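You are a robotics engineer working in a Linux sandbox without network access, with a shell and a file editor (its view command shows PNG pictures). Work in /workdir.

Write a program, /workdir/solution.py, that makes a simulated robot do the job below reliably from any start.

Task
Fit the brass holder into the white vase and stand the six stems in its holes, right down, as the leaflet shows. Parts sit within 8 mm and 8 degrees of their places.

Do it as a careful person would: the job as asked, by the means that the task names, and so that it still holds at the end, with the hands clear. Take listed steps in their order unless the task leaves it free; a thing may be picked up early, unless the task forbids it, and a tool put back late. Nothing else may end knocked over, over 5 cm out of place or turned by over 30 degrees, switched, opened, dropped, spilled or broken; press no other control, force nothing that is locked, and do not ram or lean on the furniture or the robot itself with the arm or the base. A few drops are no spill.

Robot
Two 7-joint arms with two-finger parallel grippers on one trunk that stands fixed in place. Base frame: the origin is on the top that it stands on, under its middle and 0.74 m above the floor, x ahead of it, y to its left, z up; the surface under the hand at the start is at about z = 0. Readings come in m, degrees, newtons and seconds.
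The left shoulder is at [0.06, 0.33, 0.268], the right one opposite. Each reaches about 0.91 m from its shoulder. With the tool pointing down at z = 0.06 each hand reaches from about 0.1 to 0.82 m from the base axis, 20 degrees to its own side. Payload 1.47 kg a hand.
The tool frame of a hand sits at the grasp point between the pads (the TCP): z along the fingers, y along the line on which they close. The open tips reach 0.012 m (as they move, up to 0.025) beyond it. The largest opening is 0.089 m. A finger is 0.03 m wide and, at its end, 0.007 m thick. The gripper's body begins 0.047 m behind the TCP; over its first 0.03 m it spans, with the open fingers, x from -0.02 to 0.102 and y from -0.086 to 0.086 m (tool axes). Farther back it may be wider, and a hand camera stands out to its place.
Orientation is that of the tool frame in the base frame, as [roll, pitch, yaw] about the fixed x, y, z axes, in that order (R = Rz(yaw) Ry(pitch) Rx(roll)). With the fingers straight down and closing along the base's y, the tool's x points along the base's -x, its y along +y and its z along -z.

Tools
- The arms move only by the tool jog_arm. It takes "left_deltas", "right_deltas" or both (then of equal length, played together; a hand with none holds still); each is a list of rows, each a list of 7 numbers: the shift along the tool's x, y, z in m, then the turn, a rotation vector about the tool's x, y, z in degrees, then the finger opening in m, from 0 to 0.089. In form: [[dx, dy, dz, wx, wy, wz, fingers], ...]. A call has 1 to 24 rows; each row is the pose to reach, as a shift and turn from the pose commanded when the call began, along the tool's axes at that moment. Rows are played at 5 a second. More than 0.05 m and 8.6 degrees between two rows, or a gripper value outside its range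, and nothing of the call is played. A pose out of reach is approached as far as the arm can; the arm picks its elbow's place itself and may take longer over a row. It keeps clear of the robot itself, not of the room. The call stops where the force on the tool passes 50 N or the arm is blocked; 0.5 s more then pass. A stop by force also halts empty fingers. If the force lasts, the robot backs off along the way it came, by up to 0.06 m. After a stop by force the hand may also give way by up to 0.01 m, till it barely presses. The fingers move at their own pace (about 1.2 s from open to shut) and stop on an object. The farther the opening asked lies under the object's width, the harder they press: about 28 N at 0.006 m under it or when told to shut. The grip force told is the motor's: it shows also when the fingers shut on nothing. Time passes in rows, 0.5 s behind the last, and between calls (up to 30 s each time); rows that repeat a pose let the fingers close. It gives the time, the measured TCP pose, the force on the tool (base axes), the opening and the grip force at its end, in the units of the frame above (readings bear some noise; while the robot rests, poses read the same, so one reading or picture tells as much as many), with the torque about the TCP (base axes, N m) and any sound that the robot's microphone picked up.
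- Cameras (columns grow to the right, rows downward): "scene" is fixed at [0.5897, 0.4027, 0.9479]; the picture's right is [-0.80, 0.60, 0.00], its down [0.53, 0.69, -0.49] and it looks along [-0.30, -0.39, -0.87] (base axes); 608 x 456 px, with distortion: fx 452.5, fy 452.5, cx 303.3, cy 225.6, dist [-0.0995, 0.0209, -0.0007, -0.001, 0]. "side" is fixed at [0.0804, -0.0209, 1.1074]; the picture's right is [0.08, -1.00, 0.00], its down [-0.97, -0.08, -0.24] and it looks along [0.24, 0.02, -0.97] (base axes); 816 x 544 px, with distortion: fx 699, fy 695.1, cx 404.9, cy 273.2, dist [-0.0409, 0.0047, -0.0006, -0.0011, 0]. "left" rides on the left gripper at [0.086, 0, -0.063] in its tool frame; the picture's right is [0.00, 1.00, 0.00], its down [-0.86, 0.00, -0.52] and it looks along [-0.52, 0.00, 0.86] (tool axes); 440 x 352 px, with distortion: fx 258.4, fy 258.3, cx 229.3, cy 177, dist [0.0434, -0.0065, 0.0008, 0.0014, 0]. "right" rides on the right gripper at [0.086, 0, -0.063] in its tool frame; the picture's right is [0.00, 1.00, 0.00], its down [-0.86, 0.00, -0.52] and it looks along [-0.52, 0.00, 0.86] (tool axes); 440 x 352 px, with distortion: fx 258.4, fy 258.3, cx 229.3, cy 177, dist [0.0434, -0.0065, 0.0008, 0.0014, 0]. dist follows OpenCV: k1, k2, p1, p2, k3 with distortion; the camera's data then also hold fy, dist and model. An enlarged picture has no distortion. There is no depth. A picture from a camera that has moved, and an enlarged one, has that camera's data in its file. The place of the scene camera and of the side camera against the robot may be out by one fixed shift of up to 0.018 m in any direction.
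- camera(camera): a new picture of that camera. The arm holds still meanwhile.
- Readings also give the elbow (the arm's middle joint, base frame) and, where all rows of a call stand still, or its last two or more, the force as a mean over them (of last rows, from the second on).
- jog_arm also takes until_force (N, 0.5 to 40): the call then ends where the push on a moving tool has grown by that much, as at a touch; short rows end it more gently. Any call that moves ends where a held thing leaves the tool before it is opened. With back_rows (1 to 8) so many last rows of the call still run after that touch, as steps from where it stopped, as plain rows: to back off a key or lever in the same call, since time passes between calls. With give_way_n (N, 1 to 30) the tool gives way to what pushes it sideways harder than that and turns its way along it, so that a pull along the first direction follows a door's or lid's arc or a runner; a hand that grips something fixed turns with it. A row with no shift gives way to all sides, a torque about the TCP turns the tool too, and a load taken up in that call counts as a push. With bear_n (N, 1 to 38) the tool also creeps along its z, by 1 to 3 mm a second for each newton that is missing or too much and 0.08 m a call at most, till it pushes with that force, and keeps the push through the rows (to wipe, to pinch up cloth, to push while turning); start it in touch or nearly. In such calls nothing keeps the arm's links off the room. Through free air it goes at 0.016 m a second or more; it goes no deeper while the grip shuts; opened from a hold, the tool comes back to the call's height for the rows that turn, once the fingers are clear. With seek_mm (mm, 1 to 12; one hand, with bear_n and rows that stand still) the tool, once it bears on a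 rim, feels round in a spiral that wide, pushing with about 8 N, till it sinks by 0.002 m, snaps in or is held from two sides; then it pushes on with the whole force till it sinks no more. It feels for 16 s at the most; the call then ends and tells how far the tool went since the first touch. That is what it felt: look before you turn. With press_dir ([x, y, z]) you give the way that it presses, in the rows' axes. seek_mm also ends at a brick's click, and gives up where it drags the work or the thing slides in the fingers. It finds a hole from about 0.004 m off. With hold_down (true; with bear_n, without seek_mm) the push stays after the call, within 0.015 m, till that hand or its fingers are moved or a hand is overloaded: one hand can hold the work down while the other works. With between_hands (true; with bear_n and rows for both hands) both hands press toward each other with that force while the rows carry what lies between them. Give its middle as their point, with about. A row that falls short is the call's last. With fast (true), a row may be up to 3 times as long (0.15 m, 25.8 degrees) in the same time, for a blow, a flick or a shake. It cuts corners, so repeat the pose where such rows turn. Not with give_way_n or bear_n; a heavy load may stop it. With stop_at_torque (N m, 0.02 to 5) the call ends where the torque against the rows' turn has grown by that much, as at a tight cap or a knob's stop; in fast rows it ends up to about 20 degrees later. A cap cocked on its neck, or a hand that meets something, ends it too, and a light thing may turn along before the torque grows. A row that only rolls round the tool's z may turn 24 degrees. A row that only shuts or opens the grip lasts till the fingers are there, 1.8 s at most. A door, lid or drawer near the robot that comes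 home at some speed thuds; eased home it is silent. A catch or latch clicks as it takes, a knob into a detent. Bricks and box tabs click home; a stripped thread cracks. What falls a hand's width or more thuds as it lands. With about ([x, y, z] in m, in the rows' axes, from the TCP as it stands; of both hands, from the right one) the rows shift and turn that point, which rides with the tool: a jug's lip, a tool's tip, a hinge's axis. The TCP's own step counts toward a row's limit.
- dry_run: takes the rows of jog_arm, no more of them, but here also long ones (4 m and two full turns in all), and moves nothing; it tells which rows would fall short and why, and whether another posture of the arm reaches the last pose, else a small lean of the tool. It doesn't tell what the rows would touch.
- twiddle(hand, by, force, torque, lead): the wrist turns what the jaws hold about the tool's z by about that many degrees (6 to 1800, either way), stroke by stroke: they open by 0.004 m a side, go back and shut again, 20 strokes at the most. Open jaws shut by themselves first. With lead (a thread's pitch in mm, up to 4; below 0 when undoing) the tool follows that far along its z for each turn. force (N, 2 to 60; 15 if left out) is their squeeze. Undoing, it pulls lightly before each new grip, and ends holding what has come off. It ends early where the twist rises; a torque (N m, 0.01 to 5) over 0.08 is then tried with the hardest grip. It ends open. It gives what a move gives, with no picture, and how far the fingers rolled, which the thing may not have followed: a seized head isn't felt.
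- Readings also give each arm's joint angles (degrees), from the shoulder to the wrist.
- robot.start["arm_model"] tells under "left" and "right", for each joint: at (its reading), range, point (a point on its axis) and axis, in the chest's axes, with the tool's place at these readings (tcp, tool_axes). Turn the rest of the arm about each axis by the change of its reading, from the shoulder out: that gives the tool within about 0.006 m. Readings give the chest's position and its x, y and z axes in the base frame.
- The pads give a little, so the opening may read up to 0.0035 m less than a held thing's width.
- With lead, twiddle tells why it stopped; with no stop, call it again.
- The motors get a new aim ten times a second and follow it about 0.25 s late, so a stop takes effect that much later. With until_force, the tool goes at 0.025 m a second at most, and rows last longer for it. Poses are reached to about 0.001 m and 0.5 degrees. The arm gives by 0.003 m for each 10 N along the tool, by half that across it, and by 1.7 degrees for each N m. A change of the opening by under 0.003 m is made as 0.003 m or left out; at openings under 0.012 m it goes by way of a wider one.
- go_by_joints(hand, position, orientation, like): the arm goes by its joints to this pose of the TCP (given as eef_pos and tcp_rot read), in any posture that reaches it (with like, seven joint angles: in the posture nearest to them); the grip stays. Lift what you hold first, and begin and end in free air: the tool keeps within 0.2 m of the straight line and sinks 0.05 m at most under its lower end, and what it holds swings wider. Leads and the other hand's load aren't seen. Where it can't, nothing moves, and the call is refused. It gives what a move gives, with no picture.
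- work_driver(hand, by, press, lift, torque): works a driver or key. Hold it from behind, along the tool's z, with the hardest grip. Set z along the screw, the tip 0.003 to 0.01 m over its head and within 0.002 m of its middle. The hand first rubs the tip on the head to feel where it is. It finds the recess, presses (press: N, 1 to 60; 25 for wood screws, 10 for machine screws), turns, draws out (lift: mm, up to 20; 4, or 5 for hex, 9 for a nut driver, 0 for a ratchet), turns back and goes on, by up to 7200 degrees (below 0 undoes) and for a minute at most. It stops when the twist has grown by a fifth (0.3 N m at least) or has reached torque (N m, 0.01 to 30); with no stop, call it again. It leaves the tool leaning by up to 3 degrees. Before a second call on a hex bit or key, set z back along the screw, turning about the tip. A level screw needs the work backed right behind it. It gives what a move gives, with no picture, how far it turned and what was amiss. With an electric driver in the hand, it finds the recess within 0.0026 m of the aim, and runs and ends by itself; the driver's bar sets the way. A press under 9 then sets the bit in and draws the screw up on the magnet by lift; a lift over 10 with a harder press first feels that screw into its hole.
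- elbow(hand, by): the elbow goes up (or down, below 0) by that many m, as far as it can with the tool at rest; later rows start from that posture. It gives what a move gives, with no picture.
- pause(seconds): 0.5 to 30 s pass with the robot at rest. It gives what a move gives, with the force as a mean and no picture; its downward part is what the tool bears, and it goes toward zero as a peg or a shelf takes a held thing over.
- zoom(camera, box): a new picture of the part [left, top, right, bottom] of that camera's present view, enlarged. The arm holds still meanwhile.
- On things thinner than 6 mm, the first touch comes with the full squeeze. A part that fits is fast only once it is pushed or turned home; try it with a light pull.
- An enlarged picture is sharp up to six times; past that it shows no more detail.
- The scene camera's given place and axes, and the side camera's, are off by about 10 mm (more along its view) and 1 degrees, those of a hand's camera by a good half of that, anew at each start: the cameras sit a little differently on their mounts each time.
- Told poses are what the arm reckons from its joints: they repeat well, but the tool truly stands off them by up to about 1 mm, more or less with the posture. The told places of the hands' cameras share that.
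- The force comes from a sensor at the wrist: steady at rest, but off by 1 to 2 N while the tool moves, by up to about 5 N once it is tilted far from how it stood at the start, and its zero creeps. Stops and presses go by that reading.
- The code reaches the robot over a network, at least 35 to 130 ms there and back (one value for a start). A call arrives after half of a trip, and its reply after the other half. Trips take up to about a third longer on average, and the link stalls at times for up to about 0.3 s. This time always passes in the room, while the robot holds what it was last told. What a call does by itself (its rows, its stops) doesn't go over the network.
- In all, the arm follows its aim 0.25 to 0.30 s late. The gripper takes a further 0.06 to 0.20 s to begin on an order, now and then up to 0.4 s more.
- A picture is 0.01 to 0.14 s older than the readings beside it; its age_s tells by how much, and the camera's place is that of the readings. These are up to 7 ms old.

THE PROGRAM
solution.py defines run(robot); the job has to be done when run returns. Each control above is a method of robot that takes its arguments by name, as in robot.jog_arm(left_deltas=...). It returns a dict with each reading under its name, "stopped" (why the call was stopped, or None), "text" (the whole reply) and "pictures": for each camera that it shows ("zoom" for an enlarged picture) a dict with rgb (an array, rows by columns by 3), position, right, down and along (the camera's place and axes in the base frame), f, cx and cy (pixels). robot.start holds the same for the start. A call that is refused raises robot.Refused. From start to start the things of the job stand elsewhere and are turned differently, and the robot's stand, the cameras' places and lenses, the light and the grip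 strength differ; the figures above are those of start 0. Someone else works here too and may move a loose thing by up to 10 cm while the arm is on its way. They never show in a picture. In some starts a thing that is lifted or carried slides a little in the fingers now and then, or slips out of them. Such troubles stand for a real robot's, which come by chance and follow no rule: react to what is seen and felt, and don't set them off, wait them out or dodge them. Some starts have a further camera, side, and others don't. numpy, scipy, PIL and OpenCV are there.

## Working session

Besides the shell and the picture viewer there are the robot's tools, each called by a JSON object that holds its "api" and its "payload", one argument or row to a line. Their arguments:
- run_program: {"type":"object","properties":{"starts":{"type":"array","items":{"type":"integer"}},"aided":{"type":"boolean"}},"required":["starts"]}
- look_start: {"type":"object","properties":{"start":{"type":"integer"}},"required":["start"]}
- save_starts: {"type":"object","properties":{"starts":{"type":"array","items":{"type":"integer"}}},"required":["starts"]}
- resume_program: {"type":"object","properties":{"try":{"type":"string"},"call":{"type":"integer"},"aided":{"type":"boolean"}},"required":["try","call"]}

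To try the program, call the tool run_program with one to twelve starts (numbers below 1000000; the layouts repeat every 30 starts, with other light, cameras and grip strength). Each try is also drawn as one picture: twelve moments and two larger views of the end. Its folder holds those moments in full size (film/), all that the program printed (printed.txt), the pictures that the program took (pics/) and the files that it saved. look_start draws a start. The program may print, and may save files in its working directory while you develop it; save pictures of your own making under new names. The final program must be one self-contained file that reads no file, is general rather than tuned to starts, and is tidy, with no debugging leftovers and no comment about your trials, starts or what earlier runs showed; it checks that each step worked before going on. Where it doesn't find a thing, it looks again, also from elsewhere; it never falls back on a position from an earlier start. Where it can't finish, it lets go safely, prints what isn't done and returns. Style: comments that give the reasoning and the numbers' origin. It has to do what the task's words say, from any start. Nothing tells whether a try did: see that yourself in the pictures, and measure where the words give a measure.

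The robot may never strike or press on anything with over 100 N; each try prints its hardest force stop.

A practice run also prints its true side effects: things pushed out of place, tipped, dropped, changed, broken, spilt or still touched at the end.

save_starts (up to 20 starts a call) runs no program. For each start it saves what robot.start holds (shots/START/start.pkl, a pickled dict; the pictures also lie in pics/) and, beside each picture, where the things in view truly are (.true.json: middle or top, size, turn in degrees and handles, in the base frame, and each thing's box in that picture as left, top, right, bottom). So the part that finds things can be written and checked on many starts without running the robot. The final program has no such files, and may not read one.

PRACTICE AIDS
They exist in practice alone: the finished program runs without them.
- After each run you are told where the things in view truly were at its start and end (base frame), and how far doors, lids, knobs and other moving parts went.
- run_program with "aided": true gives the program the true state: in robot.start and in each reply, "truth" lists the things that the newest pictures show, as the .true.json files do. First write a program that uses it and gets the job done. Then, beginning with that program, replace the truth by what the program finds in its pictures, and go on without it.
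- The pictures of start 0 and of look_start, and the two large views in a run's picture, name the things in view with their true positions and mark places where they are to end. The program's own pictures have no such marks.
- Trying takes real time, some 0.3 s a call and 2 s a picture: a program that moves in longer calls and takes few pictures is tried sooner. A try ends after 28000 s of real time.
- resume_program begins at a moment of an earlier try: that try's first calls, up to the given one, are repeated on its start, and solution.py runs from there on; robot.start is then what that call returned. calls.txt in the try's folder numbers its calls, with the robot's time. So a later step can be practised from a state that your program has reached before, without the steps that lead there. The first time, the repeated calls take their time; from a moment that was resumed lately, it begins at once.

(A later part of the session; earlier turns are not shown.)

{"api": "run_program", "payload": {
  "starts": [229,230,231,232,233,234,235,236,237,238,239,240]
}}

```text
start 229: the program ran to its end; ended at 258 s after 195 calls; force stops 0; side effects: none; picture: runs/045_start229/film.png
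truly, at the start (base frame, m): white vase middle [0.318, -0.196, 0.043], turned 167.0 degrees; brass stem holder middle [0.356, -0.606, 0.031], turned 134.0 degrees; yellow drumstick flower middle [0.27, 0.221, 0.036], turned -82.0 degrees; long eucalyptus sprig middle [0.311, 0.161, 0.036], turned -82.0 degrees; short eucalyptus sprig middle [0.289, 0.077, 0.036], turned -82.0 degrees; yellow drumstick flower middle [0.299, 0.013, 0.036], turned -82.0 degrees; long eucalyptus sprig middle [0.363, -0.357, 0.036], turned -99.0 degrees; short eucalyptus sprig middle [0.317, -0.436, 0.036], turned -99.0 degrees; vase leaflet middle [0.65, -0.16, 0.133], turned -89.0 degrees; vase fittings board middle [0.347, -0.456, 0.02], turned -99.0 degrees; vase parts board middle [0.316, 0.126, 0.02], turned -82.0 degrees
truly, at the end (base frame, m): white vase middle [0.318, -0.196, 0.043], turned 167.0 degrees; brass stem holder middle [0.318, -0.196, 0.076], turned 167.0 degrees; yellow drumstick flower middle [0.377, -0.212, 0.156], turned 137.0 degrees; long eucalyptus sprig middle [0.346, -0.198, 0.193], turned 177.0 degrees; short eucalyptus sprig middle [0.224, -0.174, 0.147], turned 167.0 degrees; yellow drumstick flower middle [0.258, -0.182, 0.156], turned 168.0 degrees; long eucalyptus sprig middle [0.29, -0.191, 0.193], turned 153.0 degrees; short eucalyptus sprig middle [0.411, -0.217, 0.147], turned -11.0 degrees; vase fittings board middle [0.347, -0.456, 0.02], turned -99.0 degrees
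The holder is in the vase and the six stems stand in it.

start 230: the program ran to its end; ended at 335 s after 229 calls; force stops 0; side effects: none; picture: runs/045_start230/film.png
truly, at the start (base frame, m): white vase middle [0.394, -0.162, 0.043], turned -45.0 degrees; brass stem holder middle [0.397, -0.499, 0.032], turned 18.0 degrees; yellow drumstick flower middle [0.276, 0.262, 0.036], turned -73.0 degrees; long eucalyptus sprig middle [0.326, 0.209, 0.036], turned -73.0 degrees; short eucalyptus sprig middle [0.318, 0.123, 0.036], turned -73.0 degrees; yellow drumstick flower middle [0.337, 0.061, 0.036], turned -73.0 degrees; long eucalyptus sprig middle [0.325, -0.313, 0.036], turned -87.0 degrees; short eucalyptus sprig middle [0.296, -0.4, 0.036], turned -87.0 degrees; vase leaflet middle [0.64, -0.109, 0.133], turned -88.0 degrees; vase fittings board middle [0.33, -0.413, 0.02], turned -87.0 degrees; vase parts board middle [0.336, 0.176, 0.02], turned -73.0 degrees
truly, at the end (base frame, m): white vase middle [0.393, -0.162, 0.043], turned -45.0 degrees; brass stem holder middle [0.392, -0.162, 0.076], turned 135.0 degrees; yellow drumstick flower middle [0.435, -0.205, 0.156], turned 139.0 degrees; long eucalyptus sprig middle [0.373, -0.141, 0.193], turned 148.0 degrees; short eucalyptus sprig middle [0.324, -0.094, 0.147], turned 119.0 degrees; yellow drumstick flower middle [0.349, -0.119, 0.156], turned 132.0 degrees; long eucalyptus sprig middle [0.414, -0.179, 0.193], turned 158.0 degrees; short eucalyptus sprig middle [0.461, -0.228, 0.147], turned -43.0 degrees; vase fittings board middle [0.33, -0.413, 0.02], turned -87.0 degrees
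Trouble: the left arm has no free way.
The holder is in the vase and the six stems stand in it.

start 231: the program ran to its end; ended at 241 s after 192 calls; force stops 0; side effects: none; picture: runs/045_start231/film.png
truly, at the start (base frame, m): white vase middle [0.393, -0.151, 0.043], turned 44.0 degrees; brass stem holder middle [0.298, -0.491, 0.032], turned 166.0 degrees; yellow drumstick flower middle [0.294, 0.277, 0.036], turned -88.0 degrees; long eucalyptus sprig middle [0.328, 0.214, 0.036], turned -88.0 degrees; short eucalyptus sprig middle [0.299, 0.132, 0.036], turned -88.0 degrees; yellow drumstick flower middle [0.302, 0.068, 0.036], turned -88.0 degrees; long eucalyptus sprig middle [0.342, -0.305, 0.036], turned -83.0 degrees; short eucalyptus sprig middle [0.32, -0.393, 0.036], turned -83.0 degrees; vase parts board middle [0.33, 0.179, 0.02], turned -88.0 degrees; vase leaflet middle [0.642, -0.026, 0.133], turned -89.0 degrees; vase fittings board middle [0.355, -0.404, 0.02], turned -83.0 degrees
truly, at the end (base frame, m): white vase middle [0.393, -0.152, 0.043], turned 44.0 degrees; brass stem holder middle [0.393, -0.151, 0.076], turned -136.0 degrees; yellow drumstick flower middle [0.35, -0.194, 0.156], turned -140.0 degrees; long eucalyptus sprig middle [0.374, -0.171, 0.193], turned -139.0 degrees; short eucalyptus sprig middle [0.325, -0.218, 0.147], turned 43.0 degrees; yellow drumstick flower middle [0.436, -0.108, 0.156], turned -124.0 degrees; long eucalyptus sprig middle [0.41, -0.128, 0.193], turned 29.0 degrees; short eucalyptus sprig middle [0.462, -0.084, 0.147], turned 10.0 degrees; vase fittings board middle [0.355, -0.404, 0.02], turned -83.0 degrees
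The holder is in the vase and the six stems stand in it.

start 232: the program ran to its end; ended at 252 s after 191 calls; force stops 0; side effects: none; picture: runs/045_start232/film.png
truly, at the start (base frame, m): white vase middle [0.329, -0.124, 0.043], turned 131.0 degrees; brass stem holder middle [0.302, -0.51, 0.032], turned 124.0 degrees; yellow drumstick flower middle [0.306, 0.353, 0.036], turned -103.0 degrees; long eucalyptus sprig middle [0.322, 0.283, 0.036], turned -103.0 degrees; short eucalyptus sprig middle [0.273, 0.212, 0.036], turned -103.0 degrees; yellow drumstick flower middle [0.258, 0.149, 0.036], turned -103.0 degrees; long eucalyptus sprig middle [0.345, -0.303, 0.036], turned -101.0 degrees; short eucalyptus sprig middle [0.297, -0.38, 0.036], turned -101.0 degrees; vase parts board middle [0.315, 0.249, 0.02], turned -103.0 degrees; vase leaflet middle [0.638, -0.107, 0.133], turned -91.0 degrees; vase fittings board middle [0.326, -0.402, 0.02], turned -101.0 degrees
truly, at the end (base frame, m): white vase middle [0.328, -0.124, 0.043], turned 131.0 degrees; brass stem holder middle [0.327, -0.124, 0.076], turned 131.0 degrees; yellow drumstick flower middle [0.287, -0.078, 0.156], turned 130.0 degrees; long eucalyptus sprig middle [0.307, -0.105, 0.193], turned 130.0 degrees; short eucalyptus sprig middle [0.264, -0.052, 0.147], turned 132.0 degrees; yellow drumstick flower middle [0.368, -0.17, 0.156], turned 146.0 degrees; long eucalyptus sprig middle [0.347, -0.143, 0.193], turned 132.0 degrees; short eucalyptus sprig middle [0.391, -0.196, 0.147], turned -34.0 degrees; vase fittings board middle [0.326, -0.402, 0.02], turned -101.0 degrees
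The holder is in the vase and the six stems stand in it.

start 233: the program ran to its end; ended at 286 s after 200 calls; force stops 0; side effects: none; picture: runs/045_start233/film.png
truly, at the start (base frame, m): white vase middle [0.401, -0.144, 0.043], turned -9.0 degrees; brass stem holder middle [0.328, -0.561, 0.032], turned 20.0 degrees; yellow drumstick flower middle [0.289, 0.282, 0.036], turned -85.0 degrees; long eucalyptus sprig middle [0.327, 0.22, 0.036], turned -85.0 degrees; short eucalyptus sprig middle [0.301, 0.137, 0.036], turned -85.0 degrees; yellow drumstick flower middle [0.306, 0.072, 0.036], turned -85.0 degrees; long eucalyptus sprig middle [0.356, -0.33, 0.036], turned -89.0 degrees; short eucalyptus sprig middle [0.326, -0.415, 0.036], turned -89.0 degrees; vase parts board middle [0.33, 0.185, 0.02], turned -85.0 degrees; vase fittings board middle [0.359, -0.43, 0.02], turned -89.0 degrees; vase leaflet middle [0.646, -0.057, 0.133], turned -92.0 degrees
truly, at the end (base frame, m): white vase middle [0.402, -0.143, 0.043], turned -9.0 degrees; brass stem holder middle [0.402, -0.143, 0.076], turned -9.0 degrees; yellow drumstick flower middle [0.462, -0.152, 0.156], turned 160.0 degrees; long eucalyptus sprig middle [0.374, -0.143, 0.193], turned -172.0 degrees; short eucalyptus sprig middle [0.497, -0.159, 0.147], turned 2.0 degrees; yellow drumstick flower middle [0.342, -0.133, 0.156], turned -176.0 degrees; long eucalyptus sprig middle [0.43, -0.145, 0.193], turned 5.0 degrees; short eucalyptus sprig middle [0.307, -0.128, 0.147], turned 179.0 degrees; vase fittings board middle [0.359, -0.43, 0.02], turned -89.0 degrees
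The holder is in the vase and the six stems stand in it.

start 234: the program ran to its end; ended at 267 s after 196 calls; force stops 0; side effects: none; picture: runs/045_start234/film.png
truly, at the start (base frame, m): white vase middle [0.432, -0.155, 0.043], turned -178.0 degrees; brass stem holder middle [0.384, -0.534, 0.032], turned 171.0 degrees; yellow drumstick flower middle [0.337, 0.295, 0.036], turned -96.0 degrees; long eucalyptus sprig middle [0.361, 0.227, 0.036], turned -96.0 degrees; short eucalyptus sprig middle [0.32, 0.151, 0.036], turned -96.0 degrees; yellow drumstick flower middle [0.314, 0.086, 0.036], turned -96.0 degrees; long eucalyptus sprig middle [0.34, -0.379, 0.036], turned -93.0 degrees; short eucalyptus sprig middle [0.303, -0.462, 0.036], turned -93.0 degrees; vase parts board middle [0.358, 0.192, 0.02], turned -96.0 degrees; vase leaflet middle [0.646, -0.145, 0.133], turned -91.0 degrees; vase fittings board middle [0.335, -0.478, 0.02], turned -93.0 degrees
truly, at the end (base frame, m): white vase middle [0.431, -0.156, 0.043], turned -178.0 degrees; brass stem holder middle [0.431, -0.156, 0.076], turned -178.0 degrees; yellow drumstick flower middle [0.492, -0.153, 0.156], turned -178.0 degrees; long eucalyptus sprig middle [0.459, -0.155, 0.193], turned 153.0 degrees; short eucalyptus sprig middle [0.527, -0.152, 0.147], turned -141.0 degrees; yellow drumstick flower middle [0.37, -0.158, 0.156], turned -178.0 degrees; long eucalyptus sprig middle [0.404, -0.158, 0.193], turned -175.0 degrees; short eucalyptus sprig middle [0.335, -0.159, 0.147], turned 165.0 degrees; vase fittings board middle [0.335, -0.479, 0.02], turned -93.0 degrees
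The holder is in the vase and the six stems stand in it.

start 235: the program ran to its end; ended at 253 s after 195 calls; force stops 0; side effects: none; picture: runs/045_start235/film.png
truly, at the start (base frame, m): white vase middle [0.306, -0.096, 0.043], turned -55.0 degrees; brass stem holder middle [0.279, -0.482, 0.032], turned -176.0 degrees; yellow drumstick flower middle [0.254, 0.387, 0.036], turned -81.0 degrees; long eucalyptus sprig middle [0.297, 0.328, 0.036], turned -81.0 degrees; short eucalyptus sprig middle [0.278, 0.244, 0.036], turned -81.0 degrees; yellow drumstick flower middle [0.289, 0.18, 0.036], turned -81.0 degrees; long eucalyptus sprig middle [0.287, -0.247, 0.036], turned -87.0 degrees; short eucalyptus sprig middle [0.26, -0.334, 0.036], turned -87.0 degrees; vase parts board middle [0.303, 0.294, 0.02], turned -81.0 degrees; vase leaflet middle [0.597, -0.027, 0.133], turned -90.0 degrees
truly, at the end (base frame, m): white vase middle [0.305, -0.095, 0.043], turned -55.0 degrees; brass stem holder middle [0.306, -0.095, 0.076], turned -55.0 degrees; yellow drumstick flower middle [0.27, -0.045, 0.156], turned 136.0 degrees; long eucalyptus sprig middle [0.291, -0.071, 0.193], turned 132.0 degrees; short eucalyptus sprig middle [0.251, -0.015, 0.147], turned 122.0 degrees; yellow drumstick flower middle [0.34, -0.145, 0.156], turned 136.0 degrees; long eucalyptus sprig middle [0.317, -0.12, 0.193], turned 146.0 degrees; short eucalyptus sprig middle [0.36, -0.174, 0.147], turned -18.0 degrees; vase fittings board middle [0.293, -0.347, 0.02], turned -87.0 degrees
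The holder is in the vase and the six stems stand in it.

start 236: the program ran to its end; ended at 254 s after 190 calls; force stops 0; side effects: none; picture: runs/045_start236/film.png
truly, at the start (base frame, m): white vase middle [0.331, -0.153, 0.043], turned -71.0 degrees; brass stem holder middle [0.374, -0.532, 0.032], turned -32.0 degrees; yellow drumstick flower middle [0.263, 0.308, 0.036], turned -76.0 degrees; long eucalyptus sprig middle [0.311, 0.253, 0.036], turned -76.0 degrees; short eucalyptus sprig middle [0.299, 0.167, 0.036], turned -76.0 degrees; yellow drumstick flower middle [0.316, 0.105, 0.036], turned -76.0 degrees; long eucalyptus sprig middle [0.362, -0.307, 0.036], turned -96.0 degrees; short eucalyptus sprig middle [0.321, -0.388, 0.036], turned -96.0 degrees; vase parts board middle [0.32, 0.219, 0.02], turned -76.0 degrees; vase leaflet middle [0.643, -0.077, 0.133], turned -88.0 degrees; vase fittings board middle [0.353, -0.406, 0.02], turned -96.0 degrees
truly, at the end (base frame, m): white vase middle [0.332, -0.154, 0.043], turned -71.0 degrees; brass stem holder middle [0.333, -0.154, 0.076], turned 109.0 degrees; yellow drumstick flower middle [0.312, -0.097, 0.156], turned 106.0 degrees; long eucalyptus sprig middle [0.321, -0.128, 0.193], turned 119.0 degrees; short eucalyptus sprig middle [0.302, -0.063, 0.147], turned 101.0 degrees; yellow drumstick flower middle [0.353, -0.212, 0.156], turned 96.0 degrees; long eucalyptus sprig middle [0.342, -0.18, 0.193], turned 112.0 degrees; short eucalyptus sprig middle [0.363, -0.245, 0.147], turned 118.0 degrees; vase fittings board middle [0.353, -0.407, 0.02], turned -96.0 degrees
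The holder is in the vase and the six stems stand in it.

start 237: the program ran to its end; ended at 270 s after 192 calls; force stops 0; side effects: none; picture: runs/045_start237/film.png
truly, at the start (base frame, m): white vase middle [0.424, -0.095, 0.043], turned -30.0 degrees; brass stem holder middle [0.387, -0.478, 0.031], turned -63.0 degrees; yellow drumstick flower middle [0.327, 0.364, 0.036], turned -99.0 degrees; long eucalyptus sprig middle [0.348, 0.295, 0.036], turned -99.0 degrees; short eucalyptus sprig middle [0.303, 0.221, 0.036], turned -99.0 degrees; yellow drumstick flower middle [0.293, 0.157, 0.036], turned -99.0 degrees; long eucalyptus sprig middle [0.381, -0.237, 0.036], turned -90.0 degrees; short eucalyptus sprig middle [0.348, -0.322, 0.036], turned -90.0 degrees; vase parts board middle [0.343, 0.26, 0.02], turned -99.0 degrees; vase leaflet middle [0.643, -0.06, 0.133], turned -90.0 degrees; vase fittings board middle [0.381, -0.337, 0.02], turned -90.0 degrees
truly, at the end (base frame, m): white vase middle [0.423, -0.095, 0.043], turned -30.0 degrees; brass stem holder middle [0.423, -0.096, 0.076], turned -30.0 degrees; yellow drumstick flower middle [0.37, -0.067, 0.156], turned 153.0 degrees; long eucalyptus sprig middle [0.397, -0.086, 0.193], turned 153.0 degrees; short eucalyptus sprig middle [0.34, -0.048, 0.147], turned 148.0 degrees; yellow drumstick flower middle [0.476, -0.127, 0.156], turned 27.0 degrees; long eucalyptus sprig middle [0.45, -0.106, 0.193], turned 3.0 degrees; short eucalyptus sprig middle [0.506, -0.144, 0.147], turned -11.0 degrees; vase fittings board middle [0.381, -0.337, 0.02], turned -90.0 degrees
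The holder is in the vase and the six stems stand in it.

start 238: the program ran to its end; ended at 275 s after 202 calls; force stops 0; side effects: none; picture: runs/045_start238/film.png
truly, at the start (base frame, m): white vase middle [0.326, -0.107, 0.043], turned 156.0 degrees; brass stem holder middle [0.306, -0.469, 0.032], turned -43.0 degrees; yellow drumstick flower middle [0.258, 0.328, 0.036], turned -73.0 degrees; long eucalyptus sprig middle [0.308, 0.275, 0.036], turned -73.0 degrees; short eucalyptus sprig middle [0.301, 0.189, 0.036], turned -73.0 degrees; yellow drumstick flower middle [0.321, 0.127, 0.036], turned -73.0 degrees; long eucalyptus sprig middle [0.321, -0.26, 0.036], turned -80.0 degrees; short eucalyptus sprig middle [0.304, -0.349, 0.036], turned -80.0 degrees; vase parts board middle [0.319, 0.242, 0.02], turned -73.0 degrees; vase leaflet middle [0.63, -0.035, 0.133], turned -91.0 degrees; vase fittings board middle [0.339, -0.358, 0.02], turned -80.0 degrees
truly, at the end (base frame, m): white vase middle [0.325, -0.107, 0.043], turned 156.0 degrees; brass stem holder middle [0.325, -0.108, 0.076], turned -24.0 degrees; yellow drumstick flower middle [0.269, -0.083, 0.156], turned 154.0 degrees; long eucalyptus sprig middle [0.299, -0.097, 0.193], turned 173.0 degrees; short eucalyptus sprig middle [0.412, -0.147, 0.147], turned 155.0 degrees; yellow drumstick flower middle [0.38, -0.133, 0.156], turned 137.0 degrees; long eucalyptus sprig middle [0.35, -0.12, 0.193], turned 158.0 degrees; short eucalyptus sprig middle [0.237, -0.068, 0.147], turned 140.0 degrees; vase fittings board middle [0.339, -0.359, 0.02], turned -80.0 degrees
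The holder is in the vase and the six stems stand in it.

start 239: the program ran to its end; ended at 262 s after 202 calls; force stops 0; side effects: none; picture: runs/045_start239/film.png
truly, at the start (base frame, m): white vase middle [0.426, -0.17, 0.043], turned -148.0 degrees; brass stem holder middle [0.387, -0.472, 0.032], turned 168.0 degrees; yellow drumstick flower middle [0.242, 0.29, 0.036], turned -69.0 degrees; long eucalyptus sprig middle [0.296, 0.241, 0.036], turned -69.0 degrees; short eucalyptus sprig middle [0.295, 0.154, 0.036], turned -69.0 degrees; yellow drumstick flower middle [0.318, 0.094, 0.036], turned -69.0 degrees; long eucalyptus sprig middle [0.315, -0.303, 0.036], turned -91.0 degrees; short eucalyptus sprig middle [0.281, -0.387, 0.036], turned -91.0 degrees; vase leaflet middle [0.631, -0.164, 0.133], turned -90.0 degrees; vase parts board middle [0.309, 0.208, 0.02], turned -69.0 degrees; vase fittings board middle [0.314, -0.403, 0.02], turned -91.0 degrees
truly, at the end (base frame, m): white vase middle [0.426, -0.171, 0.043], turned -148.0 degrees; brass stem holder middle [0.425, -0.17, 0.076], turned -148.0 degrees; yellow drumstick flower middle [0.374, -0.204, 0.156], turned -150.0 degrees; long eucalyptus sprig middle [0.403, -0.187, 0.193], turned -119.0 degrees; short eucalyptus sprig middle [0.344, -0.222, 0.147], turned -151.0 degrees; yellow drumstick flower middle [0.477, -0.139, 0.156], turned 167.0 degrees; long eucalyptus sprig middle [0.448, -0.155, 0.193], turned 17.0 degrees; short eucalyptus sprig middle [0.508, -0.121, 0.147], turned -130.0 degrees; vase fittings board middle [0.314, -0.403, 0.02], turned -91.0 degrees
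The holder is in the vase and the six stems stand in it.

start 240: the program ran to its end; ended at 264 s after 205 calls; force stops 0; side effects: none; picture: runs/045_start240/film.png
truly, at the start (base frame, m): white vase middle [0.432, -0.086, 0.043], turned 66.0 degrees; brass stem holder middle [0.311, -0.479, 0.032], turned 71.0 degrees; yellow drumstick flower middle [0.274, 0.37, 0.036], turned -84.0 degrees; long eucalyptus sprig middle [0.313, 0.309, 0.036], turned -84.0 degrees; short eucalyptus sprig middle [0.289, 0.226, 0.036], turned -84.0 degrees; yellow drumstick flower middle [0.297, 0.161, 0.036], turned -84.0 degrees; long eucalyptus sprig middle [0.354, -0.263, 0.036], turned -90.0 degrees; short eucalyptus sprig middle [0.322, -0.349, 0.036], turned -90.0 degrees; vase parts board middle [0.317, 0.274, 0.02], turned -84.0 degrees; vase leaflet middle [0.636, 0.03, 0.133], turned -85.0 degrees; vase fittings board middle [0.355, -0.363, 0.02], turned -90.0 degrees
truly, at the end (base frame, m): white vase middle [0.432, -0.084, 0.043], turned 66.0 degrees; brass stem holder middle [0.432, -0.084, 0.076], turned 66.0 degrees; yellow drumstick flower middle [0.457, -0.028, 0.156], turned -128.0 degrees; long eucalyptus sprig middle [0.421, -0.109, 0.193], turned -117.0 degrees; short eucalyptus sprig middle [0.472, 0.003, 0.147], turned -105.0 degrees; yellow drumstick flower middle [0.408, -0.14, 0.156], turned -106.0 degrees; long eucalyptus sprig middle [0.443, -0.059, 0.193], turned -111.0 degrees; short eucalyptus sprig middle [0.393, -0.172, 0.147], turned 55.0 degrees; vase fittings board middle [0.355, -0.363, 0.02], turned -90.0 degrees
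The holder is in the vase and the six stems stand in it.
```

View /workdir/runs/045_start230/film.png

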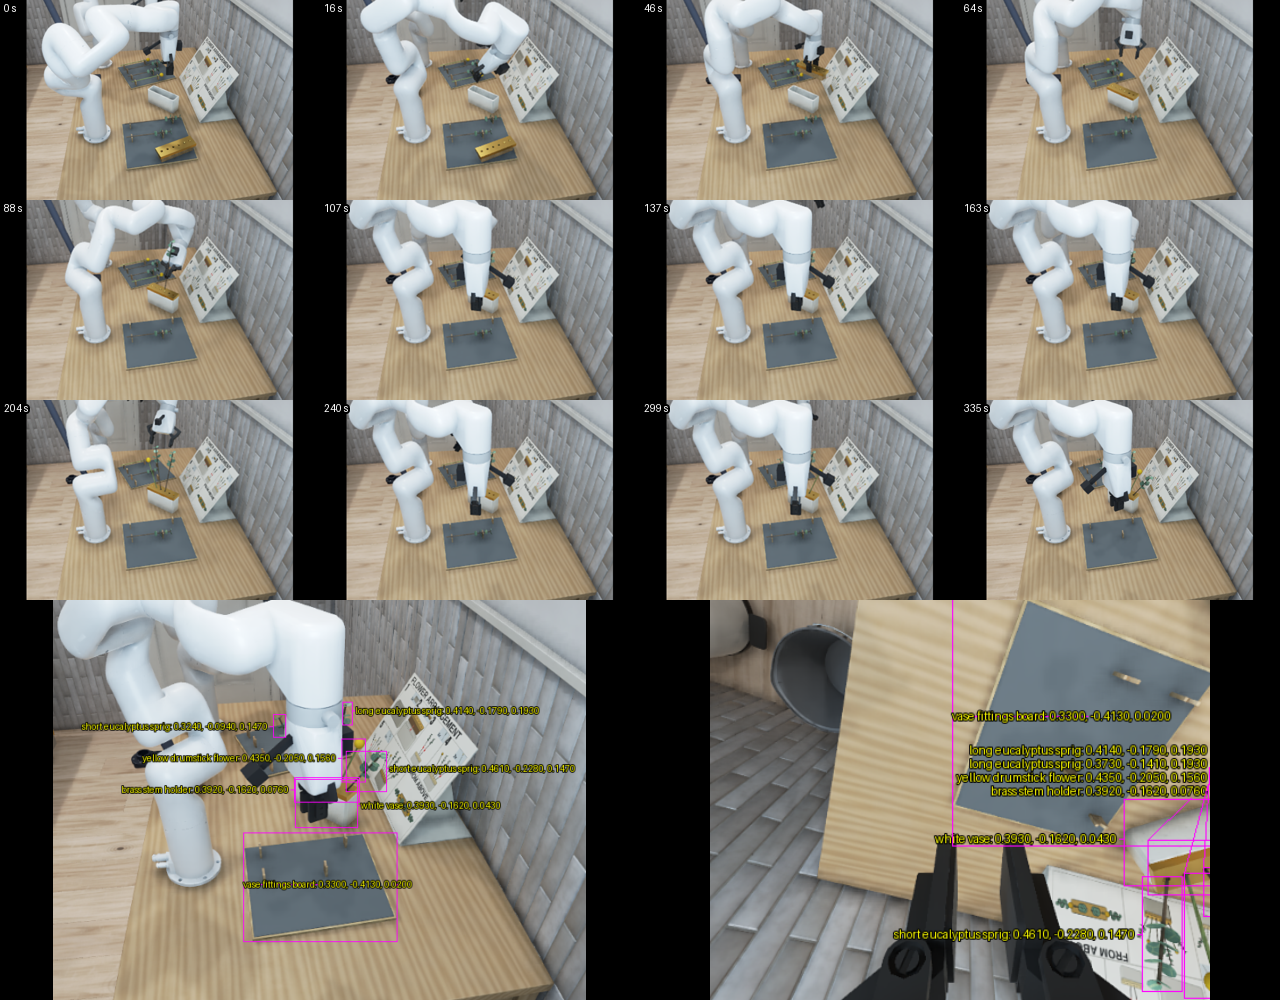

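```bash
cd /workdir; cat src/b_motion.py; cut -c1-60 runs/045_start230/calls.txt | awk '{printf "%s:%s:%s ", $1,$2,substr($4,1,3)}'
```

```text
# ------------------------------------------------------------------ motion

# The gripper's body and its camera as balls in the tool frame, from the data sheet and side views of it.
BODY = np.array([(0, 0.026, -0.074, 0.034), (0, -0.026, -0.074, 0.034), (0, 0.016, -0.115, 0.04),
                 (0, -0.016, -0.115, 0.04), (0, 0, -0.16, 0.05), (-0.038, 0, -0.103, 0.027),
                 (0.09, 0, -0.077, 0.025), (0.058, 0, -0.105, 0.018)])
NOTHING = np.zeros((0, 4))
# Joint angles (alike for both arms): the hand down in front of the shoulder, and turned aside to wait.
READY = np.radians([20, -20, 0, 115, 0, 80, -160])
ASIDE = np.radians([-45, -25, 0, 120, 0, 85, -120])


def finger_balls(opening):
    """Pads (0.03 m wide, 0.007 m thick) and links in the tool frame."""
    half = opening / 2
    one = [(x, half + 0.005, z, 0.009) for x in (-0.008, 0.008) for z in (0.015, -0.004)]
    one += [(0, half + 0.011, -0.025, 0.016), (0, 0.038 + 0.75 * half, -0.045, 0.016)]
    return np.r_[one, np.array(one) * (1, -1, 1, 1)]


def gaps(a, b):
    """The least gap between two sets of balls, for each posture."""
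    p, q = a[..., :3], b[..., :3]
    square = (p * p).sum(-1)[..., :, None] + (q * q).sum(-1)[..., None, :] - 2 * p @ np.swapaxes(q, -1, -2)
    return (np.sqrt(np.abs(square)) - a[..., :, None, 3] - b[..., None, :, 3]).min((-1, -2))


class Chain:
    """One arm's joints (radians), for many postures at once."""

    def __init__(self, start, side):
        model = start["arm_model"][side]
        chest = pose(start["chest position"], np.array(start["chest axes"]).T)
        self.at = np.radians(model["at"])
        self.low, self.high = np.radians(model["range"]).T
        self.points = apply(chest, model["point"])
        self.axes = unit(np.array(model["axis"]) @ chest[:3, :3].T)
        self.cross = np.cross(np.eye(3), self.axes[:, None, :])
        self.tool = chest @ pose(model["tcp"], Rotation.from_matrix(np.array(model["tool_axes"]).T).as_matrix())

    def forward(self, q):
        """Tool poses, and a point and the direction of every joint's axis."""
        q = np.atleast_2d(q)
        T = np.tile(np.eye(4), (len(q), 1, 1))
        points, axes = [], []
        for point, axis, K, a in zip(self.points, self.axes, self.cross, (q - self.at).T):
            points.append(T[:, :3, :3] @ point + T[:, :3, 3])
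            axes.append(T[:, :3, :3] @ axis)
            step = np.tile(np.eye(4), (len(q), 1, 1))
            step[:, :3, :3] += np.sin(a)[:, None, None] * K + (1 - np.cos(a))[:, None, None] * (K @ K)
            step[:, :3, 3] = point - step[:, :3, :3] @ point
            T = T @ step
        return T @ self.tool, np.stack(points, 1), np.stack(axes, 1)

    def toward(self, q, goals, damping=1e-6):
        """The least joint motion toward a pose each (as the robot jogs), the errors and the Jacobians.

        A radian of the tool's turn counts as 0.3 m, about the length from the wrist to the fingertips."""
        T, points, axes = self.forward(q)
        J = np.concatenate([np.cross(axes, T[:, None, :3, 3] - points), 0.3 * axes], 2).transpose(0, 2, 1)
        twist = Rotation.from_matrix(goals[..., :3, :3] @ T[:, :3, :3].transpose(0, 2, 1)).as_rotvec()
        error = np.c_[goals[..., :3, 3] - T[:, :3, 3], 0.3 * twist]
        Jt = J.transpose(0, 2, 1)
        return (Jt @ np.linalg.solve(J @ Jt + damping * np.eye(6), error[..., None]))[..., 0], error, J

    def solve(self, q, goals):
        """Leads each seed to its pose, 0.12 rad clear of the joints' ends; tells also which of them got there."""
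        for i in range(36):
            q = np.clip(q, self.low + 0.12, self.high - 0.12)
            step, error, _ = self.toward(q, goals, 1e-3 if i < 28 else 1e-5)
            q = q + step / np.maximum(1, np.abs(step).max(1, keepdims=True) / 0.5)
        return q, np.linalg.norm(error, axis=1) < 3e-4

    def links(self, q):
        """Tool poses, and balls that hold the upper arm (3), the forearm (5) and the wrist (3), sized from pictures."""
        T, points, axes = self.forward(q)
        wrist, z = points[:, 4], T[:, :3, 2]
        back = axes[:, 4] * np.sign(np.sum(axes[:, 4] * (points[:, 3] - wrist), 1, keepdims=True))
        centres = ([points[:, 1], (points[:, 1] + points[:, 2]) / 2, points[:, 3]]
                   + [wrist + back * d for d in (0.29, 0.22, 0.155, 0.10, 0.05)]
                   + [wrist, T[:, :3, 3] - 0.255 * z, T[:, :3, 3] - 0.205 * z])
        radii = [0.115, 0.105, 0.115, 0.09, 0.07, 0.07, 0.08, 0.085, 0.09, 0.06, 0.052]
        return T, np.concatenate([np.stack(centres, 1), np.broadcast_to(radii, (len(T), 11))[..., None]], 2)


class Room:
    """What the arms keep off: the table, the leaflet, and named things as boxes or as balls."""

    def __init__(self):
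        self.leaflet = None
        self.boxes, self.light = {}, []
        # The robot's own camera mast and the arms' columns, as the fixed cameras show them.
        self.things = {"stand": np.r_[beads((0, 0, 0.1), (-0.14, 0, 0.8), 0.04, 12),
                                      beads((0.05, 0, 0.07), (-0.05, 0, 0.07), 0.06, 3),
                                      beads((0.06, 0.33, 0.04), (0.06, 0.33, 0.16), 0.075, 3),
                                      beads((0.06, -0.33, 0.04), (0.06, -0.33, 0.16), 0.075, 3)]}

    def gap(self, balls, floor, skip=()):
        gap = np.minimum((balls[..., 2] - balls[..., 3]).min(-1) - floor,
                         gaps(balls, np.concatenate([b for name, b in self.things.items() if name not in skip])))
        for name, (T, size) in self.boxes.items():
            if name not in skip:
                out = np.abs(apply(inverse(T), balls[..., :3])) - np.array(size) / 2
                gap = np.minimum(gap, (np.linalg.norm(np.maximum(out, 0), axis=-1) - balls[..., 3]).min(-1))
        if self.leaflet is not None:
            x, _, z = np.moveaxis(apply(inverse(self.leaflet), balls[..., :3]), -1, 0)
            # From its front edge the leaflet leans back by 30 degrees, 0.265 m high; a wall stands behind it.
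            sheet = np.maximum(-0.866 * x + 0.5 * z, z - 0.265)
            gap = np.minimum(gap, (np.minimum(sheet, 0.2 - x) - balls[..., 3]).min(-1))
        return gap


class Arm:
    def __init__(self, robot, side, room):
        self.robot, self.side, self.room = robot, side, room
        self.chain = Chain(robot.start, side)
        self.rng = np.random.default_rng(0)
        self.other = None
        self.grip, self.load, self.width = OPEN, NOTHING, 0.0
        self.read(robot.start)
        self.aim = self.tool

    def read(self, reply):
        get = lambda name: np.array(reply[f"{self.side}_{name}"], float)
        self.tool = pose(get("eef_pos"), Rotation.from_euler("xyz", get("tcp_rot"), degrees=True).as_matrix())
        self.joints = np.radians(get("joint angles"))
        self.opening = float(get("opening"))
        # Fingers that were told to shut close up as soon as nothing is between them.
        if len(self.load) and self.opening < self.width - 0.002:
            self.load, self.aim = NOTHING, self.tool
            raise Trouble(f"what the {self.side} hand held has slipped out")

    def tips(self):
        """The fingers and what they hold, as balls in the tool frame."""
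        return np.r_[finger_balls(self.grip), self.load]

    def balls(self, q=None):
        T, links = self.chain.links(self.joints if q is None else q)
        return np.r_[links[0], carried(T[0], np.r_[BODY, self.tips()])]

    def gap(self, q, close=None, tips=None, other=None):
        """The least gap to the room and the robot for each posture.

        On their way all parts stay over the stems' rests (0.055 m). At their work the fingers may be next to
        the table and to the things named in `close`, and where nothing else goes they may brush a light thing."""
        T, links = self.chain.links(q)
        body, tips = carried(T, BODY), carried(T, self.tips() if tips is None else tips)
        hand = np.concatenate([body, tips], 1)
        room = self.room.gap(hand, 0.055) if close is None else np.minimum.reduce([
            self.room.gap(body, 0.015), self.room.gap(tips, -1, (*close, *self.room.light)),
            np.maximum(0.004, self.room.gap(tips, -1, close))])
        # The robot wants a margin between its arms; the generous balls of one arm may overlap a little.
        return np.minimum.reduce([room, self.room.gap(links[:, 2:], 0.055),
                                  gaps(np.concatenate([links, hand], 1), self.other.balls(other)) - 0.025,
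                                  gaps(hand, links[:, :7]) + 0.02, gaps(links[:, 7:], links[:, :2]) + 0.02])

    def postures(self, ways, seeds=40, near=None, **setting):
        """Postures from which the arm can jog through a way (a list of poses): (cost, way, posture), best first."""
        chain, near = self.chain, self.joints if near is None else near
        way = np.repeat(np.arange(len(ways)), seeds)
        q = np.where(np.arange(len(way))[:, None] % 2, near, READY) + self.rng.normal(0, 1, (len(way), 7)) * (
            np.arange(len(way))[:, None] % seeds // 2 * (2.4 / seeds))
        q, reached = chain.solve(q, np.array(ways)[way, 0])
        first = q = q[reached]
        way = way[reached]
        worst = np.full((len(q), 3), 9.0)
        for k in range(len(ways[0])):
            legs = [(w[max(k - 1, 0)], w[k]) for w in ways]
            steps = 1 + int(max(max(distance(a, b) / 0.03, angle_between(a, b) / 8) for a, b in legs))
            for i in range(steps):
                if not len(q):
                    return []
                goals = np.array([between(a, b, (i + 1) / steps) for a, b in legs])[way]
                for _ in range(2):
                    step, _, J = chain.toward(q, goals)
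                    q = q + np.clip(step, -0.5, 0.5)
                # The slack to a joint's end, the ease of motion (it is nil in a singular posture) and the gap.
                worst = np.minimum(worst, np.c_[np.minimum(q - chain.low, chain.high - q).min(1),
                                                np.linalg.svd(J, compute_uv=False)[:, -1], self.gap(q, **setting)])
                good = (worst > (0.08, 0.025, 0.003)).all(1)
                first, q, way, worst = first[good], q[good], way[good], worst[good]
        if not len(q):
            return []
        # Cheap is little motion (of the big joints above all), reserve in the three measures, and a high elbow.
        cost = (np.linalg.norm((first - near) * [1, 1, 0.8, 0.8, 0.5, 0.5, 0.3], axis=1) + 0.6 * np.abs(first[:, 2])
                + np.maximum(0, (0.35, 0.08, 0.04) - worst) @ (8, 60, 80)
                + 15 * np.maximum(0, 0.35 - chain.forward(first)[1][:, 3, 2]))
        return [(cost[i], way[i], first[i]) for i in np.argsort(cost)]

    def route(self, goal, margin, direct):
        """The postures of a free path in joint space, or None: two random trees grow from its ends till they meet."""
        ends = np.array([self.joints, goal])
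        room = self.gap(ends)

        def reach(a, b):
            """The free postures from a toward b, and if they get there. Next to an end, as much gap as it has will do."""
            q = np.linspace(a, b, 2 + int(np.abs(b - a).max() / 0.05))[1:]
            wanted = np.minimum(margin, (room + 0.04 * np.abs(q[:, None] - ends).max(2)).min(1) - 0.004)
            free = np.cumprod(self.gap(q) >= wanted).sum()
            return q[:free], free == len(q)

        def nearest(tree, q):
            return min(tree, key=lambda branch: np.linalg.norm(branch[-1] - q))

        if direct and reach(*ends)[1]:
            return [goal]
        trees = [[ends[0]]], [[ends[1]]]
        for i in range(600):
            own, other = trees[i % 2], trees[1 - i % 2]
            aim = self.rng.dirichlet((0.5, 0.5, 0.5)) @ [own[self.rng.integers(len(own))][-1], ends[1 - i % 2], READY]
            aim = np.clip(aim + self.rng.normal(0, 0.2 + i / 1000, 7), self.chain.low + 0.15, self.chain.high - 0.15)
            branch = nearest(own, aim)
            free, _ = reach(branch[-1], aim)
            if len(free) < 3:
                continue
            own.append(branch + [free[2 * len(free) // 3]])
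            facing = nearest(other, own[-1][-1])
            free, met = reach(facing[-1], own[-1][-1])
            if met:
                path = facing + own[-1][::-1] if i % 2 else own[-1] + facing[::-1]
                kept = [0]
                while kept[-1] < len(path) - 1:
                    last = len(path) - (1 if direct or kept[-1] else 2)
                    kept.append(next(k for k in range(last, 0, -1) if k == kept[-1] + 1 or reach(path[kept[-1]], path[k])[1]))
                return [path[k] for k in kept[1:]]
            if len(free) >= 3:
                other.append(facing + [free[2 * len(free) // 3]])
        return None

    def swing(self, q, goal=None, splits=2):
        """Go to a posture by the joints, in pieces short enough to stay on the planned line; tells if it got there."""
        middle = (self.joints + q) / 2
        T, _, _ = self.chain.forward(np.linspace(self.joints, q, 21))
        line = np.linspace(T[0, :3, 3], T[-1, :3, 3], 21)
        # The robot allows the tool 0.2 m off the straight line and 0.05 m under its lower end; about half is used.
        if (np.abs(q - self.joints).max() > 2.0 or np.linalg.norm(T[:, :3, 3] - line, axis=1).max() > 0.1
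                or T[:, 2, 3].min() < min(line[0, 2], line[-1, 2]) - 0.03):
            return self.swing(middle, None, splits) and self.swing(q, goal, splits)
        end = T[-1] if goal is None else goal
        try:
            reply = self.robot.go_by_joints(
                hand=self.side, position=end[:3, 3].tolist(), like=np.degrees(q).tolist(),
                orientation=Rotation.from_matrix(end[:3, :3]).as_euler("xyz", degrees=True).tolist())
        except self.robot.Refused:
            log(self.side, "REFUSED", np.degrees(self.joints).round(), np.degrees(q).round())  # DEV
            return splits > 0 and self.swing(middle, None, splits - 1) and self.swing(q, goal, splits - 1)
        self.read(reply)
        log(self.side, "swing t", reply["t"], np.degrees(q).round(), "dq", np.degrees(self.joints - q).round(), reply["stopped"])  # DEV
        arrived = distance(self.tool, end) < 0.004 and angle_between(self.tool, end) < 2
        self.aim = end if arrived else self.tool
        return arrived and np.abs(self.joints - q).max() < 0.5

    def follow(self, q, goal=None):
        """Go to a posture on a free path, and on another where the robot turns one down; tells if it got there.

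        The path keeps 0.035 m off things, or 0.015 m where it is tight."""
        for attempt in range(3):
            path = self.route(q, 0.035, attempt == 0) or self.route(q, 0.015, attempt == 0)
            if path is None:
                return False
            if all(self.swing(via) for via in path[:-1]) and self.swing(q, goal):
                return True
        return False

    def travel(self, ways, extra=0, **setting):
        """Go to the start of the best of several ways; tells which that was. `extra` adds to each way's cost."""
        extra = np.zeros(len(ways)) + extra
        # An awkward way is taken only after a wider search.
        for seeds, bearable in ((40, 7), (240, np.inf)):
            found = [f for f in self.postures(ways, seeds, **setting) if f[0] + extra[f[1]] < bearable]
            for _ in range(4):
                if not found:
                    break
                cost, way, q = min(found, key=lambda f: f[0] + extra[f[1]])
                log(self.side, "travel choice", way, "cost", round(cost, 2), "of", len(found))  # DEV
                if self.follow(q, ways[way][0]):
                    return way
                extra[way] += 3
                found = [f for f in found if np.abs(f[2] - q).max() > 0.4]
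        raise Trouble(f"the {self.side} arm has no free way")

    def parked(self):
        return np.abs(self.joints - ASIDE)[:6].max() < 0.2

    def park(self):
        """Stand with the hand up and turned away, out of the other arm's way."""
        if not self.parked() and not self.follow(np.r_[ASIDE[:6], np.clip(self.joints[6], -3.5, 2.0)]):
            raise Trouble(f"the {self.side} arm has no free way back")

    def jog(self, goal=None, grip=None, step=0.03, rest=0, **options):
        """Move the tool along a straight line; tells why the move was stopped, or None."""
        goal = self.aim if goal is None else goal
        self.grip = self.grip if grip is None else grip
        # A call takes 24 rows, each of at most 0.05 m and 8.6 degrees.
        count = 1 + int(max(distance(self.aim, goal) / step, angle_between(self.aim, goal) / 7))
        way = [between(self.aim, goal, (i + 1) / count) for i in range(count)] + [goal] * rest
        for i in range(0, len(way), 24):
            steps = [inverse(self.aim) @ T for T in way[i:i + 24]]
            rows = [[*S[:3, 3].tolist(), *Rotation.from_matrix(S[:3, :3]).as_rotvec(degrees=True).tolist(), self.grip]
                    for S in steps]
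            reply = self.robot.jog_arm(**{f"{self.side}_deltas": rows}, **options)
            self.read(reply)
            self.aim = way[i:i + 24][-1]
            # The arm gives by 0.003 m for each 10 N and by 1.7 degrees for each N m; this is well over that.
            short = distance(self.tool, self.aim) > 0.008 or angle_between(self.tool, self.aim) > 3
            log(self.side, "jog t", reply["t"], self.tool[:3, 3].round(4), "err", ((self.tool[:3, 3] - goal[:3, 3]) * 1000).round(1), "f", reply[self.side + "_contact_force"], "m", reply[self.side + "_moment"], "op", self.opening, reply["stopped"])  # DEV
            if reply["stopped"] or short:
                self.aim = self.tool
                return reply["stopped"] or ("it fell short" if short else None)
        return None


1:0.1:cam 2:0.4:zoo 3:0.5:zoo 4:0.6:cam 5:0.9:zoo 6:1.0:zoo 7:3.6:go_ 8:5.6:go_ 9:7.1:go_ 10:7.2:cam 11:8.5:go_ 12:8.6:cam 13:10.8:go_ 14:13.6:go_ 15:13.7:cam 16:16.1:go_ 17:16.2:cam 18:17.6:go_ 19:17.6:cam 20:28.5:jog 21:30.6:go_ 22:32.5:go_ 23:32.6:cam 24:34.1:jog 25:34.2:cam 26:35.6:jog 27:37.9:jog 28:38.0:cam 29:40.0:jog 30:41.5:jog 31:41.6:cam 32:44.0:go_ 33:44.1:cam 34:46.4:jog 35:46.5:cam 36:48.1:jog 37:49.4:jog 38:49.5:cam 39:51.6:jog 40:52.8:jog 41:54.5:jog 42:57.1:jog 43:57.2:cam 44:58.1:jog 45:59.3:jog 46:60.8:jog 47:63.5:go_ 48:63.6:zoo 49:68.5:jog 50:71.3:go_ 51:73.7:go_ 52:73.8:zoo 53:75.3:jog 54:75.4:zoo 55:76.7:jog 56:77.5:jog 57:79.4:jog 58:80.6:jog 59:82.1:jog 60:82.2:zoo 61:84.6:go_ 62:86.7:go_ 63:86.8:cam 64:88.1:jog 65:88.2:zoo 66:89.1:jog 67:92.5:jog 68:93.7:jog 69:94.8:jog 70:94.9:zoo 71:98.4:go_ 72:101.1:go_ 73:103.0:jog 74:105.4:go_ 75:105.5:zoo 76:107.0:jog 77:107.1:zoo 78:109.2:jog 79:110.0:jog 80:112.1:jog 81:113.5:jog 82:115.0:jog 83:115.1:zoo 84:118.3:go_ 85:121.2:go_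 86:121.3:cam 87:122.7:jog 88:122.8:zoo 89:123.7:jog 90:127.0:jog 91:128.3:jog 92:129.3:jog 93:129.4:zoo 94:134.6:go_ 95:136.7:go_ 96:139.0:go_ 97:139.1:zoo 98:140.6:jog 99:140.7:zoo 100:142.0:jog 101:142.8:jog 102:144.9:jog 103:146.3:jog 104:147.8:jog 105:147.9:zoo 106:150.2:go_ 107:152.2:go_ 108:154.3:go_ 109:154.4:cam 110:155.7:jog 111:155.8:zoo 112:156.8:jog 113:160.2:jog 114:161.5:jog 115:162.5:jog 116:162.6:zoo 117:166.6:go_ 118:169.2:go_ 119:169.3:zoo 120:170.7:jog 121:170.8:zoo 122:172.1:jog 123:173.0:jog 124:175.0:jog 125:176.5:jog 126:177.7:jog 127:177.8:zoo 128:179.9:go_ 129:183.5:jog 130:185.1:jog 131:186.3:jog 132:187.6:jog 133:189.4:jog 134:191.4:go_ 135:191.5:cam 136:193.5:go_ 137:193.7:cam 138:195.5:go_ 139:197.3:jog 140:199.9:go_ 141:202.5:go_ 142:203.6:go_ 143:203.7:cam 144:206.6:go_ 145:209.5:go_ 146:212.5:go_ 147:215.4:go_ 148:215.6:cam 149:217.3:go_ 150:217.4:cam 151:227.6:go_ 152:229.5:go_ 153:229.6:zoo 154:233.0:go_ 155:235.2:go_ 156:237.8:jog 157:239.6:go_ 158:239.7:zoo 159:241.1:jog 160:241.2:zoo 161:242.5:jog 162:243.4:jog 163:245.2:jog 164:246.7:jog 165:248.1:jog 166:248.2:zoo 167:250.8:go_ 168:253.0:go_ 169:255.6:go_ 170:255.7:cam 171:257.0:jog 172:257.1:zoo 173:258.0:jog 174:261.6:jog 175:262.9:jog 176:263.9:jog 177:264.0:zoo 178:267.5:go_ 179:269.5:go_ 180:271.5:go_ 181:273.5:go_ 182:273.6:zoo 183:275.0:jog 184:275.1:zoo 185:276.4:jog 186:277.3:jog 187:279.3:jog 188:280.8:jog 189:282.3:jog 190:282.4:zoo 191:284.8:go_ 192:286.9:go_ 193:288.4:go_ 194:288.5:cam 195:289.8:jog 196:289.9:zoo 197:290.9:jog 198:294.5:jog 199:295.8:jog 200:297.1:jog 201:297.1:zoo 202:299.2:go_ 203:300.9:go_ 204:302.8:jog 205:305.6:go_ 206:308.2:go_ 207:308.3:zoo 208:309.7:jog 209:309.8:zoo 210:310.9:jog 211:311.8:jog 212:313.8:jog 213:315.3:jog 214:316.7:jog 215:316.8:zoo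 216:318.8:go_ 217:320.5:go_ 218:320.6:cam 219:321.9:jog 220:322.1:zoo 221:323.0:jog 222:326.7:jog 223:327.9:jog 224:329.2:jog 225:329.3:zoo 226:331.3:go_ 227:332.4:go_ 228:332.5:zoo 229:335.1:go_ 
```

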